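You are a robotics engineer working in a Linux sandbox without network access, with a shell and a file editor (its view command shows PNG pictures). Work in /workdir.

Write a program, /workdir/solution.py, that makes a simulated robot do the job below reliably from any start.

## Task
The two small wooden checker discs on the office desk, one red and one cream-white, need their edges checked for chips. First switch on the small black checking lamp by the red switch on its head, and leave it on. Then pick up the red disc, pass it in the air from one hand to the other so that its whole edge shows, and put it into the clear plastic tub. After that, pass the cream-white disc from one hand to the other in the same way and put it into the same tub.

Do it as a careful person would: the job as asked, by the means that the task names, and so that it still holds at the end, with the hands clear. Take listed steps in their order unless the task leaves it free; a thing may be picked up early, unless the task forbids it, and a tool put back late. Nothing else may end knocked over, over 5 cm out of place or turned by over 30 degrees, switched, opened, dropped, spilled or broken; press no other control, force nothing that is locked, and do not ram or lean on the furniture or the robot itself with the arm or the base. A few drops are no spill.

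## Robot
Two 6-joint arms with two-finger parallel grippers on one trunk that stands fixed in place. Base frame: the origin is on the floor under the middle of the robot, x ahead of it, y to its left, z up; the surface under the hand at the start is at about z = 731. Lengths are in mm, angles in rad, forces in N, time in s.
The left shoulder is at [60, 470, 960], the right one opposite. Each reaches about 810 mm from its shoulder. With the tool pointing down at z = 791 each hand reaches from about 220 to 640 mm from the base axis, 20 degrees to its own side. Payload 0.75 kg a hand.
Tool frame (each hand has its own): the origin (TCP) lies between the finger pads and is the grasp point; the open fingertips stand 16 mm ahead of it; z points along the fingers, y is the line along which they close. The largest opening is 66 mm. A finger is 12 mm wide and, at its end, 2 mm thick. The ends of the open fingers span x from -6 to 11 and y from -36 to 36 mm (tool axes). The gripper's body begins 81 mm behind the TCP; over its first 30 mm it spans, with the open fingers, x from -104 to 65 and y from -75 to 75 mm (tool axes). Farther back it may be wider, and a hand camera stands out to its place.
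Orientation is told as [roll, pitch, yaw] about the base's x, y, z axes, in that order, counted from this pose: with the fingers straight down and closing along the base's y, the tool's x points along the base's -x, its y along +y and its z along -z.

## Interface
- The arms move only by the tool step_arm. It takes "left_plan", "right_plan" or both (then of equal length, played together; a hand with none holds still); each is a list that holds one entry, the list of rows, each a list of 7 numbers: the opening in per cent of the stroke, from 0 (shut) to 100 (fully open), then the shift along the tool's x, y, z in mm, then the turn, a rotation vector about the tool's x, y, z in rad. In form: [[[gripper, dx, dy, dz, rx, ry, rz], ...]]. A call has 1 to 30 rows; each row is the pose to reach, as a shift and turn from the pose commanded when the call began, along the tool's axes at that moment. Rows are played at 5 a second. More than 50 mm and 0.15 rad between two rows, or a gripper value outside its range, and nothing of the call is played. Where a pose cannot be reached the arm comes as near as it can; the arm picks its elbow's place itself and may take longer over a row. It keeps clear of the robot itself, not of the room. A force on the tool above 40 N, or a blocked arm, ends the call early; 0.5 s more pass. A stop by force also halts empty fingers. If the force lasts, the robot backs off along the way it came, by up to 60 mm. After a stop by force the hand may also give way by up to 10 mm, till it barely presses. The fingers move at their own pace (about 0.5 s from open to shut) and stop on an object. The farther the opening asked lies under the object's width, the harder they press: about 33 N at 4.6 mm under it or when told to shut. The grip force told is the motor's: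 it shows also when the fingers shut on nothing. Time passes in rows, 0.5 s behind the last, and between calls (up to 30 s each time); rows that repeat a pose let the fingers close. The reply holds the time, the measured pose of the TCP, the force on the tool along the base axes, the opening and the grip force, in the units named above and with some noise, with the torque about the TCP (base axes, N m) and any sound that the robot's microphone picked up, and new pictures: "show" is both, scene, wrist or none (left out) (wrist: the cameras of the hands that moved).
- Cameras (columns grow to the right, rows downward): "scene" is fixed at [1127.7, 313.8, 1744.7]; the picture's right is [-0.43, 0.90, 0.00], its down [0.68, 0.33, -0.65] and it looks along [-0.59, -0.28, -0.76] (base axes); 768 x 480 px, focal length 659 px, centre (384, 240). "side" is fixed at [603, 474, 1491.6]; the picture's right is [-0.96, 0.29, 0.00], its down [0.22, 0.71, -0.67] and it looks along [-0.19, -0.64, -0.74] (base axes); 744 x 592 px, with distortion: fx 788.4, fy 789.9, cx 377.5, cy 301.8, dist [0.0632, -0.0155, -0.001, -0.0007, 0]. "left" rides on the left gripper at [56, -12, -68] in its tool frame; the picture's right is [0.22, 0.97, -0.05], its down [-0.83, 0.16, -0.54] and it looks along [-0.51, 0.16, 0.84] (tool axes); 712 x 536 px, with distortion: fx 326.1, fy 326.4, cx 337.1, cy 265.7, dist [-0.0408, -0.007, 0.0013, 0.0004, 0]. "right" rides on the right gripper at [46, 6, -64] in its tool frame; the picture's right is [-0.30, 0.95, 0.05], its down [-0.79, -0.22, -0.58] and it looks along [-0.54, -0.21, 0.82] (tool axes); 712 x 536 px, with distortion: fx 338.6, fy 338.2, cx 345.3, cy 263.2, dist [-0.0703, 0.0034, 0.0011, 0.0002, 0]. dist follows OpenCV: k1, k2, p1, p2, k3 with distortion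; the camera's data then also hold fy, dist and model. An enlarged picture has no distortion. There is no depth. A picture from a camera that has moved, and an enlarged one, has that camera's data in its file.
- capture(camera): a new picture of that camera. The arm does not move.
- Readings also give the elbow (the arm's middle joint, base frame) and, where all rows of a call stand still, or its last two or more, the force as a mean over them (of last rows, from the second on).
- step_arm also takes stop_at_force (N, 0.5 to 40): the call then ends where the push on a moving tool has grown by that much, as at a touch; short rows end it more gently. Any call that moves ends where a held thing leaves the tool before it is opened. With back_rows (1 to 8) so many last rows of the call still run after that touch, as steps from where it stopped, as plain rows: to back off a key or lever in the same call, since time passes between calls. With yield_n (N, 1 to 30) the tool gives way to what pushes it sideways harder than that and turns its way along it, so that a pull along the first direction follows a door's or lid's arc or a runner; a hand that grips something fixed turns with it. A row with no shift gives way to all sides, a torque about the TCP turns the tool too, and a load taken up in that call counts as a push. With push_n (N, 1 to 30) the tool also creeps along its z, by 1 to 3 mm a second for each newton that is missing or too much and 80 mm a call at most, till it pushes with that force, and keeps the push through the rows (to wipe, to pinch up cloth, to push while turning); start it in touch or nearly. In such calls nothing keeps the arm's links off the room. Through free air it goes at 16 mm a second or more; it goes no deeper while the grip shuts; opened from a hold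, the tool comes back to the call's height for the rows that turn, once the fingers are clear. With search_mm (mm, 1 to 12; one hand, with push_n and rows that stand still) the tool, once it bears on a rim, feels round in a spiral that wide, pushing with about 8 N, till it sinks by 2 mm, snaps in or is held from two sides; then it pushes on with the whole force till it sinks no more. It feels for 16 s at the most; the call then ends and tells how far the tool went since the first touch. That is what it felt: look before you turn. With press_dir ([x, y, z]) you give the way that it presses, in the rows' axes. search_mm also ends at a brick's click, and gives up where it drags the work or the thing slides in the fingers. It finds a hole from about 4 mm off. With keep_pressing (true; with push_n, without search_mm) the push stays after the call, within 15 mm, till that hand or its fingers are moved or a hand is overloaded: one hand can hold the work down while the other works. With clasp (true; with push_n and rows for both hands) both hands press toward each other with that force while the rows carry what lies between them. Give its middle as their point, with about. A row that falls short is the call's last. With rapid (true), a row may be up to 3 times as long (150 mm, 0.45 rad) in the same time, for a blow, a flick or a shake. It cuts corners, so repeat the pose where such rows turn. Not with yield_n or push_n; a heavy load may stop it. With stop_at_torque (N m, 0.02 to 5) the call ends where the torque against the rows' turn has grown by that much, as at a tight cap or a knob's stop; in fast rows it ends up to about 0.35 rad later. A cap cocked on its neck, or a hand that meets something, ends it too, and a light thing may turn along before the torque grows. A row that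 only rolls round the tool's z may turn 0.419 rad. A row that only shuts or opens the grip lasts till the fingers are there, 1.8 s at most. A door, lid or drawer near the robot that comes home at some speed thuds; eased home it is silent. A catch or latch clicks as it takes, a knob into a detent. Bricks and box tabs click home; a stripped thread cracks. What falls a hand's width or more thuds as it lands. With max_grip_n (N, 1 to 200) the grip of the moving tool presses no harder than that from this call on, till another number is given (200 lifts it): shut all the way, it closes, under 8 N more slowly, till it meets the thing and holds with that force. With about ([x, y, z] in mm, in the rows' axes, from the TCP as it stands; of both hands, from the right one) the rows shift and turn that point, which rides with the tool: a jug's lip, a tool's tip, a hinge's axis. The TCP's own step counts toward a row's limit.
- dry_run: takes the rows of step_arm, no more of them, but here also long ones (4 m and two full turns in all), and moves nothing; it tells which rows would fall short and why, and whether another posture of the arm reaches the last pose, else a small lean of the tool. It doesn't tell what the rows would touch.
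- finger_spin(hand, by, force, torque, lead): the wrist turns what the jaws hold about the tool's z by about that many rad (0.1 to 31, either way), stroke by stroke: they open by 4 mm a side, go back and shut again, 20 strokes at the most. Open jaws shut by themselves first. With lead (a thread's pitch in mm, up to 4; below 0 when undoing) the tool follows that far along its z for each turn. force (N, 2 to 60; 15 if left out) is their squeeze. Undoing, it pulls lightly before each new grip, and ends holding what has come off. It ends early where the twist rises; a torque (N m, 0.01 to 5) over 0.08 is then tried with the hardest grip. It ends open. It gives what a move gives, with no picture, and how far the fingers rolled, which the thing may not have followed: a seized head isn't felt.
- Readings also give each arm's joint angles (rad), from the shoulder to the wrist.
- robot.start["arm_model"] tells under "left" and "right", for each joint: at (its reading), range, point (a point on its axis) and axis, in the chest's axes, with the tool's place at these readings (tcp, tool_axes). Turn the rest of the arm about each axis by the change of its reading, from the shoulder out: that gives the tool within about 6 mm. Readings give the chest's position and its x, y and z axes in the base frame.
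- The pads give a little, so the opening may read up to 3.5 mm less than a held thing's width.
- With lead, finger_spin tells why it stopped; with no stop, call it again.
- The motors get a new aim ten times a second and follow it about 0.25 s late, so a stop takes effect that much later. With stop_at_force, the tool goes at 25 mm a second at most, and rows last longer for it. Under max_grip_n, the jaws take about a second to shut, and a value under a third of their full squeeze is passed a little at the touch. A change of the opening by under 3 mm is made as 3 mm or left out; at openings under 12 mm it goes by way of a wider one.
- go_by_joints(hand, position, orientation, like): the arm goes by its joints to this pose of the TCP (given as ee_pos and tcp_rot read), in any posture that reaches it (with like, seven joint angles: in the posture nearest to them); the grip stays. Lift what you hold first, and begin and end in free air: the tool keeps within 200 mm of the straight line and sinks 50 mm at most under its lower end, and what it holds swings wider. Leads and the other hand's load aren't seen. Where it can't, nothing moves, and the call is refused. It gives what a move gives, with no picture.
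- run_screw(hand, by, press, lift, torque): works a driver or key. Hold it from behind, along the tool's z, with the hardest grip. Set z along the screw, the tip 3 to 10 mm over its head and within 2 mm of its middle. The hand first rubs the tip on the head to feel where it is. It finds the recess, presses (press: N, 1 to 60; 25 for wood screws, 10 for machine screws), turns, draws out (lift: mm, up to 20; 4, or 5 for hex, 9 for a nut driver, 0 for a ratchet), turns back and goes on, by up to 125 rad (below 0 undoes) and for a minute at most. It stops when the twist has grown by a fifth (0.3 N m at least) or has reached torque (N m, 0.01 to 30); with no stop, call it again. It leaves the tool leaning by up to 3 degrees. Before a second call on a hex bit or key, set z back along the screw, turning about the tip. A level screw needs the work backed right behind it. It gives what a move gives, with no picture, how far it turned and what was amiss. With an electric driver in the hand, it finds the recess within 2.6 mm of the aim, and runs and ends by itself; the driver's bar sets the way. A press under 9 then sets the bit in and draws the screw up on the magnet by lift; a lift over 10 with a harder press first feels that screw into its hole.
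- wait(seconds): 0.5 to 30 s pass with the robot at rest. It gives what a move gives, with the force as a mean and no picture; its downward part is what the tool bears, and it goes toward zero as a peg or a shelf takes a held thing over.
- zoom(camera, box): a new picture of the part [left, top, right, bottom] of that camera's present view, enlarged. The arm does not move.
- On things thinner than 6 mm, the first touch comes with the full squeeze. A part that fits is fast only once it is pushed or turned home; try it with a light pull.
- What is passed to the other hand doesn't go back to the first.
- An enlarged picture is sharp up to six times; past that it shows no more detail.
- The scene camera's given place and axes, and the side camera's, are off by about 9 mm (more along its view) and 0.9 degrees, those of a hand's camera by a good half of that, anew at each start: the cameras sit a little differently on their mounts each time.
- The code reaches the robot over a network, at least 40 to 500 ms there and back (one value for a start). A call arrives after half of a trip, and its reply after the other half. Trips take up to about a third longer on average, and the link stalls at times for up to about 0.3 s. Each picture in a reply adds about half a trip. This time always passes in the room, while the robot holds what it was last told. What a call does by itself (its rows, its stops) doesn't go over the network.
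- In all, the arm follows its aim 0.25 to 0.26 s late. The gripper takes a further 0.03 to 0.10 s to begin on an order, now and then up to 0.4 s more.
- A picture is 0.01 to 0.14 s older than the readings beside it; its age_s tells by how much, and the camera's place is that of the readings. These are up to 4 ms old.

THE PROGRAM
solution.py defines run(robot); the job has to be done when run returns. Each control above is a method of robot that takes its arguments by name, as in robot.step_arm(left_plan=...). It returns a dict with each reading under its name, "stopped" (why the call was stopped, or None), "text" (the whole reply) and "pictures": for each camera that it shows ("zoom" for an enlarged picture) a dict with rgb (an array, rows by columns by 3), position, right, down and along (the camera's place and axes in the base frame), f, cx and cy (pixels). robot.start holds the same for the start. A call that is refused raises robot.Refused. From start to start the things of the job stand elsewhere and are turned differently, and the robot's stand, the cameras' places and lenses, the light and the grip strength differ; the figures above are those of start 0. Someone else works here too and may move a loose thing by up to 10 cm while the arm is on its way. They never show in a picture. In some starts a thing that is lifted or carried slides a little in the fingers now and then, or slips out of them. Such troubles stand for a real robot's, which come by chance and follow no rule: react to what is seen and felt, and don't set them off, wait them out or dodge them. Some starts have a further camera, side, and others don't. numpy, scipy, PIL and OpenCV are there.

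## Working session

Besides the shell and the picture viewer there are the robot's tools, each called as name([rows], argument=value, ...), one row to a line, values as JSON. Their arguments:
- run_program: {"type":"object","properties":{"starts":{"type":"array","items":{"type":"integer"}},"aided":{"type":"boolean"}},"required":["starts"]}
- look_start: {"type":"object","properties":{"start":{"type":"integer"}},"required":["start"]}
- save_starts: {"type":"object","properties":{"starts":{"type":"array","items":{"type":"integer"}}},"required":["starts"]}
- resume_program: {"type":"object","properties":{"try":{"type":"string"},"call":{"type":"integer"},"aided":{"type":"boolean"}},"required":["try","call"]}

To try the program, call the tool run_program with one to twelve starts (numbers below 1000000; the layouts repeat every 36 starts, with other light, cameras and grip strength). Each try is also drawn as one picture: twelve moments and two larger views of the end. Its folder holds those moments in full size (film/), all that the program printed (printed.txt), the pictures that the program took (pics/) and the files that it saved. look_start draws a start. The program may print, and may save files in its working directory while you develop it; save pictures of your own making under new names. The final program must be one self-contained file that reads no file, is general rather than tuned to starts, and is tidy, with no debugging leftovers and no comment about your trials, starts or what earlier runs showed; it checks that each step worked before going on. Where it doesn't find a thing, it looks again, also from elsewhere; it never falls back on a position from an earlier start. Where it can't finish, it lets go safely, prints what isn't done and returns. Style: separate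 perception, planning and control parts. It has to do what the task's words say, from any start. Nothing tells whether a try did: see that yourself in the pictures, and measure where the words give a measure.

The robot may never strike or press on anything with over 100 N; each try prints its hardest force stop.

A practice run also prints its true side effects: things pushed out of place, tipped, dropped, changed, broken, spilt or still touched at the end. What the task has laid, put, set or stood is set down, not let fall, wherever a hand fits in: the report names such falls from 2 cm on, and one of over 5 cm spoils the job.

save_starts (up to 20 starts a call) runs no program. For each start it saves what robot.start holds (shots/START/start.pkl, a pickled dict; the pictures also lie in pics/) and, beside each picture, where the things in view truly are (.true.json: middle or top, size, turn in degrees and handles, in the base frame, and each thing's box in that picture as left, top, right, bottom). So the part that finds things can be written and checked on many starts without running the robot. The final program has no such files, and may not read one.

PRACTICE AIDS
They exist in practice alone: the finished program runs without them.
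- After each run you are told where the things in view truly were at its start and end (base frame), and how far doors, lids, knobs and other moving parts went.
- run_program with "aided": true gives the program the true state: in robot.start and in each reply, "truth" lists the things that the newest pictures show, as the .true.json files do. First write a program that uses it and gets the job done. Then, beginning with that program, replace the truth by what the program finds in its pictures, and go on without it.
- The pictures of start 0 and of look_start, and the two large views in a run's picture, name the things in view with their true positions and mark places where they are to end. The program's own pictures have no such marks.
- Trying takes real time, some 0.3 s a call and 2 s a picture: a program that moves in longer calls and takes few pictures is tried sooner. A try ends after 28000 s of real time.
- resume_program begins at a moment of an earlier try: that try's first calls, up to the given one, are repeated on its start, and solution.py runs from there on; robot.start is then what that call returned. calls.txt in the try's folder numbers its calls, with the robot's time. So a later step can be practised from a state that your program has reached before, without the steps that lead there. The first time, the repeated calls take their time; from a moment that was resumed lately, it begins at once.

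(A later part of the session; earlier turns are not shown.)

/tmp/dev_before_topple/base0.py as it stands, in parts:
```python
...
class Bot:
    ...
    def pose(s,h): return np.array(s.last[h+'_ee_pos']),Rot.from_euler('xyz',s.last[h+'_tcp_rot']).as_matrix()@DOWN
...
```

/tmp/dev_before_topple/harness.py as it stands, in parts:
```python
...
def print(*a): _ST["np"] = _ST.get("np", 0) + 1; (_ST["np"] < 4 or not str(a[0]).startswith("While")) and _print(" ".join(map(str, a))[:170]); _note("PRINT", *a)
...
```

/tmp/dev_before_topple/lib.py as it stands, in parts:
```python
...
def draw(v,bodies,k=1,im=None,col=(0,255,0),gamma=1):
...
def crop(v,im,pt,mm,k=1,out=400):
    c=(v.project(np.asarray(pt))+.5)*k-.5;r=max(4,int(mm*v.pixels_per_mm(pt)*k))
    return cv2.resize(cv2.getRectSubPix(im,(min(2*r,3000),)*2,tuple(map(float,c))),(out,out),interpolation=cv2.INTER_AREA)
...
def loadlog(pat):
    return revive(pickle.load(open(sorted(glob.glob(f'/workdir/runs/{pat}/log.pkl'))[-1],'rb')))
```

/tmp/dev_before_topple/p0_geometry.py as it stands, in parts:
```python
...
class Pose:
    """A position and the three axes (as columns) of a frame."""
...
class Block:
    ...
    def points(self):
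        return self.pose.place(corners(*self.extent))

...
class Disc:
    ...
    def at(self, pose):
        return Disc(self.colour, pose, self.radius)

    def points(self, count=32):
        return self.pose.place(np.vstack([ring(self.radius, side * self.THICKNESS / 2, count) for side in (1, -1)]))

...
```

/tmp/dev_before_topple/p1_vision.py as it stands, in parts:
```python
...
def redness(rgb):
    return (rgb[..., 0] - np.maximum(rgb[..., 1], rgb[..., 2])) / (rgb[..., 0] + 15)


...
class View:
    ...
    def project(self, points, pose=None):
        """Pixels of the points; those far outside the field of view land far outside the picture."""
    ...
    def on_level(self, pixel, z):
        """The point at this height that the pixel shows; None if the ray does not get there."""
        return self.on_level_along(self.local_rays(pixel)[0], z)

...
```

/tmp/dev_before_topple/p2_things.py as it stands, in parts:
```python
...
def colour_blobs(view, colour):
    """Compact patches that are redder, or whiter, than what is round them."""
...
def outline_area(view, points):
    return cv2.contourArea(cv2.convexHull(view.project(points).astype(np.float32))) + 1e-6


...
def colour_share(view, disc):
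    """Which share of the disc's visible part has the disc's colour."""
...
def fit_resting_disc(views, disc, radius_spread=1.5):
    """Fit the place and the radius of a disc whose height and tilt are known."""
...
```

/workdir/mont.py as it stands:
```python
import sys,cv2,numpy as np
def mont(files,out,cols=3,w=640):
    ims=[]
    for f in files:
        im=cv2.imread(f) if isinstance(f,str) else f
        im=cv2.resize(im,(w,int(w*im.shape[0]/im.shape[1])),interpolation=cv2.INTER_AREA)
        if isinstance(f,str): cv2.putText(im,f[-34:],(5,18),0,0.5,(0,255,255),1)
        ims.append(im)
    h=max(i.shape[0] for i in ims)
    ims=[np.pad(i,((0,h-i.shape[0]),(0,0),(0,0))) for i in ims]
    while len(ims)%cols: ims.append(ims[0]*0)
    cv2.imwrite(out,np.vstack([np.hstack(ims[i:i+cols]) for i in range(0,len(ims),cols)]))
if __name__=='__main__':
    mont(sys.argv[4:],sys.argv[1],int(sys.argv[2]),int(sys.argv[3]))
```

```bash
cd /workdir && cat dev/p2_things.py
```

```text
# ======================================================================================
# Perception: the things of the job
# ======================================================================================

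Blob = namedtuple("Blob", "pixel area")
Sighting = namedtuple("Sighting", "thing score")


def colour_blobs(view, colour):
    """Compact patches that are redder, or whiter, than what is round them."""
    rgb = cv2.GaussianBlur(view.rgb.astype(np.float32), (0, 0), 0.8)
    if colour == "red":
        image, thresholds = redness(rgb), (0.62, 0.54, 0.47, 0.41, 0.35, 0.28)
    else:
        image, thresholds = rgb[..., :2].min(axis=2), (235, 220, 200, 180, 160, 135, 110, 90)
    blobs = []
    for threshold in thresholds:
        mask = cv2.morphologyEx((image > threshold).astype(np.uint8), cv2.MORPH_CLOSE, np.ones((3, 3)))
        for contour in cv2.findContours(mask, cv2.RETR_LIST, cv2.CHAIN_APPROX_SIMPLE)[0]:
            area = -cv2.contourArea(contour, oriented=True)
            if area < 8:
                continue
            moments = cv2.moments(cv2.convexHull(contour))
            pixel = np.array([moments["m10"], moments["m01"]]) / moments["m00"]
            if area > 0.7 * moments["m00"]:
                blobs.append(Blob(pixel, area + cv2.arcLength(contour, True) / 2))
    return blobs


def outline_area(view, points):
    return cv2.contourArea(cv2.convexHull(view.project(points).astype(np.float32))) + 1e-6


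def within_reach(point):
    return point is not None and point[0] > 150 and min(
        np.linalg.norm(level(point - SHOULDER[hand])) for hand in HANDS) < 900


def distinct(sightings, spacing):
    """The best sightings first, without those that repeat a better one."""
    kept = []
    for sighting in sorted(sightings, key=lambda s: -s.score):
        if all(np.linalg.norm(sighting.thing.position - k.thing.position) > spacing for k in kept):
            kept.append(sighting)
    return kept


def colour_share(view, disc):
    """Which share of the disc's visible part has the disc's colour."""
    points = disc.pose.place(np.vstack([ring(share * disc.radius, 0, 12) for share in (0.3, 0.55, 0.8)]))
    points = points[view.shows(points)]
    if len(points) < 6:
        return 0.0
    columns, rows = view.project(points).round().astype(int).T
    rgb = view.rgb[rows, columns].astype(float)
    if disc.colour == "red":
        return np.mean((redness(rgb) > 0.33) & (rgb[:, 1] - rgb[:, 2] < 0.3 * (rgb[:, 0] - rgb[:, 2])))
    return np.mean((rgb[:, 1] > 110) & (np.abs(rgb[:, 0] / (rgb[:, 1] + 1) - 1.04) < 0.2)
                   & (rgb[:, 2] > 0.55 * rgb[:, 1]))


def disc_sighting(views, disc, fit):
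    plausible = fit.visible > 0.4 and abs(disc.radius - Disc.RADIUS) < 3
    colour = np.mean([colour_share(view, disc) for view in views])
    return Sighting(disc, plausible * fit.matched * min(1.0, colour + 0.2))


def fit_resting_disc(views, disc, radius_spread=1.5):
    """Fit the place and the radius of a disc whose height and tilt are known."""
    def resting(values):
        return Disc(disc.colour, Pose([values[0], values[1], disc.position[2]], disc.pose.axes), values[2])

    fit = fit_outlines(views, lambda values: [resting(values).points()], [*disc.position[:2], disc.radius],
                       (10, 10, radius_spread), disc.colour, 0.08, (7, 3, 1.5))
    return disc_sighting(views, resting(fit.values), fit)


def find_discs_like(view, known, radius_spread=0.05):
    """Discs that have the known one's colour, size, height and tilt, best first."""
    seeds = []
    for blob in colour_blobs(view, known.colour):
        middle = view.on_level(blob.pixel, known.position[2])
        if within_reach(middle):
            disc = known.at(Pose(middle, known.pose.axes))
            fill = blob.area / outline_area(view, disc.points())
            if 0.4 < fill < 1.6:
                seeds.append(Sighting(disc, -abs(fill - 1)))
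    sightings = [fit_resting_disc([view], seed.thing, radius_spread) for seed in distinct(seeds, 6)[:12]]
    return distinct([s for s in sightings if s.score > 0.7], 15)


def find_lying_discs(colour, view, desk_z):
    """Discs of this colour that lie flat on the desk, best first."""
    return find_discs_like(view, Disc(colour, Pose((desk_z + Disc.THICKNESS / 2) * UP)), 1.5)


def blob_crossings(views, colour):
    """Points where two views both show a patch of this colour and of about a disc's size."""
    blobs = [colour_blobs(view, colour) for view in views]
    if len(views) != 2 or not all(blobs):
        return []
    rays = [view.local_rays([blob.pixel for blob in own]) @ view.pose.axes.T for view, own in zip(views, blobs)]
    sizes = [np.array([blob.area for blob in own]) / view.focal[0] ** 2 for view, own in zip(views, blobs)]
    baseline, cosines = views[1].pose.position - views[0].pose.position, rays[0] @ rays[1].T
    first = ((rays[0] @ baseline)[:, None] - cosines * (rays[1] @ baseline)) / (1 - cosines ** 2 + 1e-9)
    second = first * cosines - rays[1] @ baseline
    points = first[..., None] * rays[0][:, None]
    apart = np.linalg.norm(points - baseline - second[..., None] * rays[1], axis=2)
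    areas = np.array([sizes[0][:, None] * first ** 2, sizes[1] * second ** 2])
    meet = (first > 50) & (apart < 6) & ((areas > 180) & (areas < 2200)).all(axis=0)
    sightings = [Sighting(Pose(views[0].pose.position + point), -gap) for point, gap in zip(points[meet], apart[meet])]
    return [sighting.thing.position for sighting in distinct(sightings, 10)]


def find_fallen_discs(views, known, desk_z, within):
    """Discs like the known one and this close to it that two views show, at any height and tilt; best first."""
    def resting(values):
        return known.at(Pose(values[:3], turn([values[3], values[4], 0])))

    points = [point for point in blob_crossings(views, known.colour)
              if np.linalg.norm(level(point - known.position)) < within and -10 < point[2] - desk_z < 200]
    tilts = np.vstack([np.zeros(3), ring(0.8, 0, 4), ring(np.pi / 2, 0, 8)[:4]])[:, :2]
    fits = [fit_outlines(views, lambda values: [resting(values).points()], [*point, *tilt], (8, 8, 8, 0.4, 0.4),
                         known.colour, 0.08, (6, 3, 1.5)) for point in points[:8] for tilt in tilts]
    sightings = [disc_sighting(views, resting(fit.values), fit) for fit in fits]
    return distinct([s for s in sightings if s.score > 0.9], 15)


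def lamp_likeness(view, lamp):
    """How well the lamp's outline parts its grey from the warm colours round it."""
    reach = 7 * view.pixels_per_mm(lamp.position)
    outlines = [Outline(view, part.points()) for part in lamp.parts]
    steps = np.concatenate([contrast(view.feature("neutral"), o.pixels, o.normals, reach) for o in outlines])
    return np.clip(steps / 0.3, -1, 1).sum() / (2 * Outline.COUNT)


def find_lamps(view, desk_z):
    """Lamps whose lever is one of the red patches in the view, best first."""
    middle = Lamp(np.zeros(3), 0).lever_points().mean(axis=0)
    levers = []
    for blob in colour_blobs(view, "red"):
        point = view.on_level(blob.pixel, desk_z + Lamp.PIVOT_HEIGHT + middle[2])
        if within_reach(point) and 70 < blob.area / view.pixels_per_mm(point) ** 2 < 700:
            levers.append(Sighting(Pose(point), float(sample(view.feature("red"), blob.pixel[None])[0])))
    sightings = []
    for lever, _ in distinct(levers, 15)[:5]:
        toward_robot = heading(-lever.position) + np.radians(np.arange(-100, 101, 4))
        lamp = max((Lamp(lever.position - about_z(facing) @ middle, facing) for facing in toward_robot),
                   key=lambda candidate: lamp_likeness(view, candidate))
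        sightings.append(Sighting(lamp, lamp_likeness(view, lamp)))
    return distinct([s for s in sightings if s.score > 0.2], 30)


def tub_likeness(view, feet, margin):
    """For tubs standing at these places: how well their outlines part something milky from its surround."""
    tub, outward = Tub(np.zeros(3)), ring(1.0, 0.0, 24)
    wall_normals = outward - UP * (tub.rim_radius - tub.foot_radius) / tub.height
    facing = ((view.pose.position - feet[:, None] - tub.foot(24)) * wall_normals).sum(axis=2) > 0
    points = feet[:, None] + np.where(facing[..., None], tub.foot(24), tub.rim(24))
    inner, outer = view.project(points - margin * outward), view.project(points + margin * outward)
    steps = contrast(view.feature("milky"), (outer + inner) / 2, (outer - inner) / 2, 1.0)
    return (np.clip(steps / 0.25, -1, 1) * view.inside(outer) * (sample(view.rgb[..., 1], inner) > 55)).mean(axis=1)


def fit_tub(views, tub, scale_spread=0.03, least_visible=0.35):
    """Fit the tub's place and size to its outline and its rim."""
    def standing(values):
        return Tub([values[0], values[1], tub.position[2]], values[2])

    def bodies(values):
        return [np.vstack([standing(values).rim(), standing(values).foot()]), standing(values).rim()]

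    fit = fit_outlines(views, bodies, [*tub.position[:2], tub.scale], (10, 10, scale_spread), "milky", 0.05,
                       (8, 5, 3, 1.5))
    plausible = fit.visible > least_visible and 0.88 < fit.values[2] < 1.17
    return Sighting(standing(fit.values), plausible * fit.matched)


def find_tubs(view, desk_z):
    """Tubs that stand on the desk, best first."""
    feet = corners(np.arange(150, 950, 8), np.arange(-1000, 1100, 8), [desk_z])
    feet = feet[view.inside(view.project(feet + 30 * UP))]
    if not len(feet):
        return []
    likeness = tub_likeness(view, feet, 7)
    seeds = distinct([Sighting(Tub(feet[i]), likeness[i]) for i in np.argsort(-likeness)[:80]], 25)
    sightings = []
    for seed in seeds[:5]:
        tub, matched = fit_tub([view], seed.thing)
        sightings.append(Sighting(tub, 0.7 * matched + 0.3 * tub_likeness(view, tub.position[None], 4.5)[0]))
    return distinct([s for s in sightings if s.score > 0.5], 40)


def fit_lamp(views, lamp):
    """Fit the lamp's facing to its outline, then its place and the lever's angle to the lever's outline."""
    x, y, z = lamp.position
    facing = fit_outlines(views, lambda values: [part.points() for part in Lamp([*values[:2], z], values[2]).parts],
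                          [x, y, lamp.facing], (3, 3, 0.05), "neutral", 0.1, (12, 8, 4)).values[2]
    fits = [fit_outlines(views, lambda values: [Lamp(values[:3], facing, values[3]).lever_points()],
                         [x, y, z, angle], (5, 5, 2, 0.03), "red", 0.12, (6, 3, 1.5),
                         [Convex(lamp.pose.place(corners(*Lamp.HEAD) - [3, 0, 0]))])
            for angle in (Lamp.OFF, Lamp.ON)]
    best = max(fits, key=lambda fit: fit.matched - np.linalg.norm(fit.values[:3] - lamp.position) / 50)
    return Sighting(Lamp(best.values[:3], facing, best.values[3]), best.matched)


def fit_held_disc(views, tool, load, occluders):
    """Fit how a disc sits between this tool's fingers, where it can slide along the pads and swivel on them."""
    feature = "red" if load.colour == "red" else "any"

    def held(values):
        return load.at(Pose(load.position + values[:3], turn(values[3:]) @ load.pose.axes))

    def bodies(values):
        return [tool.place(held(values).points())]

    def edge_strength(values):
        outlines = [Outline(view, bodies(values)[0], occluders) for view in views]
        steps = np.concatenate([contrast(o.view.feature(feature), o.pixels, o.normals, 5) for o in outlines])
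        return np.clip(steps, 0, 0.3).sum() / (len(steps) + 10)

    def refined(seed):
        fit = fit_outlines(views, bodies, seed, (2, 0.7, 2, 0.02, 0.06, 0.02), feature, 0.07, (2.5, 1.5, 1), occluders)
        change = np.linalg.norm(fit.values * [1, 1, 1, 20, 20, 20])
        return Sighting(held(fit.values), fit.matched * (fit.visible > 0.2) - change / 150)

    unmoved = refined(np.zeros(6))
    if unmoved.score > 0.92:
        return unmoved
    slides, swivels = np.arange(-12.0, 13.0, 3.0), np.linspace(-0.8, 0.8, 5)
    seeds = sorted((np.array([x, 0, z, 0, swivel, 0]) for x, z, swivel in corners(slides, slides, swivels)),
                   key=edge_strength)
    return max([unmoved, *map(refined, seeds[-8:])], key=lambda sighting: sighting.score)


def tint(view, colour):
    """How reddish or creamy each pixel is; a disc behind the tub's milky wall raises this by more than one."""
    red, green, blue = np.moveaxis(np.log(cv2.GaussianBlur(view.rgb.astype(np.float32), (0, 0), 1.5) + 5), -1, 0)
    return (red - green) / 0.13 if colour == "red" else (green - blue - 0.5 * (red - green)) / 0.024


def find_disc_in_tub(views, tub, disc):
    """About where this disc lies in the tub; None if it is not there."""
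    steps = np.arange(-30.0, 31.0, 3.0)
    places = corners(steps, steps, tub.floor_z + np.array([5, 11, 17, 23]))
    places = places[np.hypot(places[:, 0], places[:, 1]) < tub.foot_radius - 12] + level(tub.position)
    patch = corners(*[np.arange(-12.0, 13.0, 3.0)] * 2, (-3, 3))
    patch = patch[np.linalg.norm(patch, axis=1) < 14]
    floor = np.linspace(tub.position, tub.foot(), 9)[3:-1]
    share = np.zeros(len(places))
    for view in views:
        pixels = view.project(places[:, None] + patch)
        red, white = (sample(image, pixels) > np.median(sample(image, view.project(floor))) + 1
                      for image in (tint(view, "red"), tint(view, "white")))
        share += ((red if disc.colour == "red" else white & ~red) & view.inside(pixels)).mean(axis=1) / len(views)
    if share.max() < 0.3:
        return None
    middle = places[share > 0.97 * share.max()].mean(axis=0)
    return disc.at(Pose(level(middle) + (tub.floor_z + Disc.THICKNESS / 2) * UP))


def glow(view):
    """How many pixels show the violet light of the lamp."""
    red, green, blue = np.moveaxis(view.rgb.astype(float), -1, 0)
    return int(((blue > 90) & (blue > 1.7 * green) & (blue > 1.2 * red)).sum())


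def agreed(sightings, spacing):
    """Merge sightings of the same thing from several views; their scores add up."""
    def total(best):
        return sum(s.score for s in sightings if np.linalg.norm(s.thing.position - best.thing.position) <= spacing)

    return distinct([Sighting(best.thing, total(best)) for best in distinct(sightings, spacing)], spacing)
```

```bash
cd /workdir && for r in 026_start500024 026_start90013 028_start32432; do echo == $r; grep -E "^ *(2[3-6]|4[7-9]|5[0-9]|60) " runs/$r/notes.txt | grep -E "red|search|recheck" | cut -c1-210; done
```

```text
== 026_start500024
 26  48.7   #20 find_discs_like [1.00 red [ 317.8 -110.   739.8] r15.7 n[  0   0 100]] (0.0s)
 26  48.7   #21 find_discs_like [1.00 red [ 318.  -109.7  739.8] r15.8 n[  0   0 100]] (0.0s)
 26  48.7   #23 find_discs_like [1.00 red [754.6  20.  739.8] r18.9 n[  0   0 100]] (0.0s)
 26  48.7   #25 find_discs_like [1.00 red [ 317.5 -110.   739.8] r15.8 n[  0   0 100]] (0.1s)
 26  48.7   #26 find_discs_like [1.00 red [ 317.6 -109.7  739.8] r15.8 n[  0   0 100], 0.77 red [ 762.9 -278.   739.8] r15.3 n[  0   0 100]] (0.1s)
 26  48.7   #27 find_discs_like [1.00 red [ 317.8 -110.1  739.8] r15.8 n[  0   0 100]] (0.1s)
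 26  48.7   #28 find_discs_like [1.00 red [ 317.7 -110.4  739.8] r15.9 n[  0   0 100], 0.85 red [ 877.3 -186.5  739.8] r15.4 n[  0   0 100]] (0.1s)
 26  48.7   #29 find_discs_like [1.00 red [ 317.5 -110.1  739.8] r15.8 n[  0   0 100]] (0.0s)
 26  48.7   #30 fit_resting_disc 0.90 red [ 317.7 -110.   739.8] r15.8 n[  0   0 100] (0.0s)
 26  48.7 > search tub
 48 104.1 > attempt passing the red disc over and into the tub
 48 104.1 > move_disc red
 48 104.1 > pick_up red right
 48 104.1 > reach_round red right
 49 110.3 > recheck_disc right red
 50 111.2   #51 find_discs_like [0.77 red [354.4  82.8 739.8] r15.8 n[  0   0 100]] (0.0s)
 50 111.2 > search red
 54 119.5   #52 find_discs_like [1.00 red [ 318.6 -110.3  739.8] r15.5 n[  0   0 100]] (0.0s)
 54 119.5   #53 find_discs_like [1.00 red [ 317.5 -110.6  739.8] r15.4 n[  0   0 100]] (0.0s)
 54 119.5   #54 fit_resting_disc 1.00 red [ 318.  -110.5  739.8] r15.4 n[  0   0 100] (0.0s)
 59 130.6 > pass_over red right
== 026_start90013
 26  47.3   #20 find_discs_like [1.00 red [ 295.7 -123.9  741.8] r15.8 n[  0   0 100]] (0.0s)
 26  47.3   #21 find_discs_like [1.00 red [ 295.3 -125.5  741.8] r15.7 n[  0   0 100]] (0.0s)
 26  47.3   #23 find_discs_like [1.00 red [769.2  82.9 741.8] r18.2 n[  0   0 100], 1.00 red [ 295.1 -124.3  741.8] r15.2 n[  0   0 100]] (0.1s)
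 26  47.3   #25 find_discs_like [1.00 red [ 295.5 -125.4  741.8] r15.4 n[  0   0 100]] (0.0s)
 26  47.3   #26 find_discs_like [1.00 red [ 295.9 -125.8  741.8] r15.2 n[  0   0 100], 0.81 red [ 807.  -227.5  741.8] r15.6 n[  0   0 100]] (0.0s)
 26  47.3   #27 find_discs_like [1.00 red [ 295.5 -125.5  741.8] r15.3 n[  0   0 100]] (0.0s)
 26  47.3   #28 find_discs_like [1.00 red [ 295.6 -125.5  741.8] r15.4 n[  0   0 100]] (0.0s)
 26  47.3   #29 find_discs_like [1.00 red [ 295.5 -126.   741.8] r15.3 n[  0   0 100]] (0.0s)
 26  47.3   #30 fit_resting_disc 1.00 red [ 295.5 -125.4  741.8] r15.4 n[  0   0 100] (0.0s)
 26  47.3 > search tub
 47 100.3 > attempt passing the red disc over and into the tub
 47 100.3 > move_disc red
 47 100.3 > pick_up red right
 47 100.3 > reach_round red right
 48 106.6 > recheck_disc right red
 49 107.5 > search red
 53 115.8   #52 find_discs_like [1.00 red [ 297.1 -124.1  741.8] r15.2 n[  0   0 100]] (0.1s)
 53 115.8   #53 find_discs_like [1.00 red [ 294.  -124.5  741.8] r15.1 n[  0   0 100]] (0.0s)
 53 115.8   #54 fit_resting_disc 1.00 red [ 295.4 -124.4  741.8] r15.0 n[  0   0 100] (0.0s)
 59 128.7 > pass_over red right
== 028_start32432
 24  43.9   #21 find_discs_like [0.92 red [ 850.6 -111.9  736.9] r18.1 n[  0   0 100]] (0.0s)
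 24  43.9   #24 find_discs_like [1.00 red [ 313.8 -195.9  736.9] r15.6 n[  0   0 100]] (0.0s)
 24  43.9   #25 find_discs_like [1.00 red [ 313.8 -195.9  736.9] r15.5 n[  0   0 100]] (0.1s)
 24  43.9   #26 find_discs_like [1.00 red [ 313.  -196.1  736.9] r15.6 n[  0   0 100]] (0.1s)
 24  43.9   #27 find_discs_like [1.00 red [ 313.8 -195.9  736.9] r15.6 n[  0   0 100]] (0.1s)
 24  43.9   #29 find_discs_like [1.00 red [ 314.1 -196.1  736.9] r15.4 n[  0   0 100]] (0.1s)
 24  43.9   #30 fit_resting_disc 0.70 red [ 313.7 -195.8  736.9] r15.6 n[  0   0 100] (0.0s)
 24  43.9 > search tub
 47 101.1 > attempt passing the red disc over and into the tub
 47 101.1 > move_disc red
 47 101.1 > pick_up red right
 47 101.1 > reach_round red right
 48 107.4 > recheck_disc right red
 49 108.2 > search red
 53 116.6   #52 find_discs_like [1.00 red [ 313.5 -195.   736.9] r15.5 n[  0   0 100]] (0.0s)
 53 116.6   #53 find_discs_like [1.00 red [ 313.1 -196.3  736.9] r15.4 n[  0   0 100], 1.00 red [877.9 117.8 736.9] r18.5 n[  0   0 100]] (0.0s)
 53 116.6   #54 fit_resting_disc 1.00 red [ 313.3 -195.7  736.9] r15.5 n[  0   0 100] (0.0s)
 59 130.1 > pass_over red right
```

```bash
cd /workdir && cat > /tmp/s1.py <<'EOF'
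exec(open('dev/lib.py').read())
ims=[]
for r in ('026_start500024','026_start90013','028_start32432'):
    L=loadlog(r)
    name,call,a,k,res,_=L[51]
    v,known=a[0],a[1]
    print(r,name,call,known.position,known.radius)
    for blob in colour_blobs(v,'red'):
        m=v.on_level(blob.pixel,known.position[2])
        if m is not None and np.linalg.norm(m-known.position)<30:
            d=known.at(Pose(m,known.pose.axes));print('  blob',m,blob.area/outline_area(v,d.points()))
    s=fit_resting_disc([v],known,0.05);print('  from known',s.score,s.thing.position,colour_share(v,s.thing))
    im=draw(v,[known.points()]);ims+=[cv2.resize(im,(532,400)),crop(v,draw(v,[]),known.position,35)]
    rr=redness(cv2.GaussianBlur(v.rgb.astype('f4'),(0,0),.8));ims.append(crop(v,cv2.applyColorMap(np.clip(rr*255/0.8,0,255).astype('u1'),cv2.COLORMAP_JET),known.position,35))
    px=v.project(known.position).astype(int);print('  rgb',v.rgb[px[1]-20,px[0]],rr[px[1]-20,px[0]])
cv2.imwrite('/tmp/s1.png',np.vstack([np.hstack(ims[i:i+3]) for i in (0,3,6)]))
EOF
python3 /tmp/s1.py
```

```text
026_start500024 find_discs_like 50 [ 317.74 -110.03  739.79] 15.844588366879726
  blob [320.3  -85.38 739.79] 0.015041727567154032
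  blob [ 295.71 -108.11  739.79] 0.0036437505230261127
  from known 0.18356481481481482 [ 317.51 -110.5   739.79] 0.1388888888888889
  rgb [164 104 100] 0.3241543
026_start90013 find_discs_like 49 [ 295.49 -125.41  741.8 ] 15.371072889975784
  from known 0.18796296296296294 [ 295.07 -122.32  741.8 ] 0.1111111111111111
  rgb [98 19 20] 0.66278297
028_start32432 find_discs_like 49 [ 313.72 -195.85  736.89] 15.578018746640383
  blob [ 303.97 -205.72  736.89] 0.04768939972431637
  from known 0.2592592592592593 [ 313.72 -194.36  736.89] 0.1111111111111111
  rgb [212 163 172] 0.17518027
```

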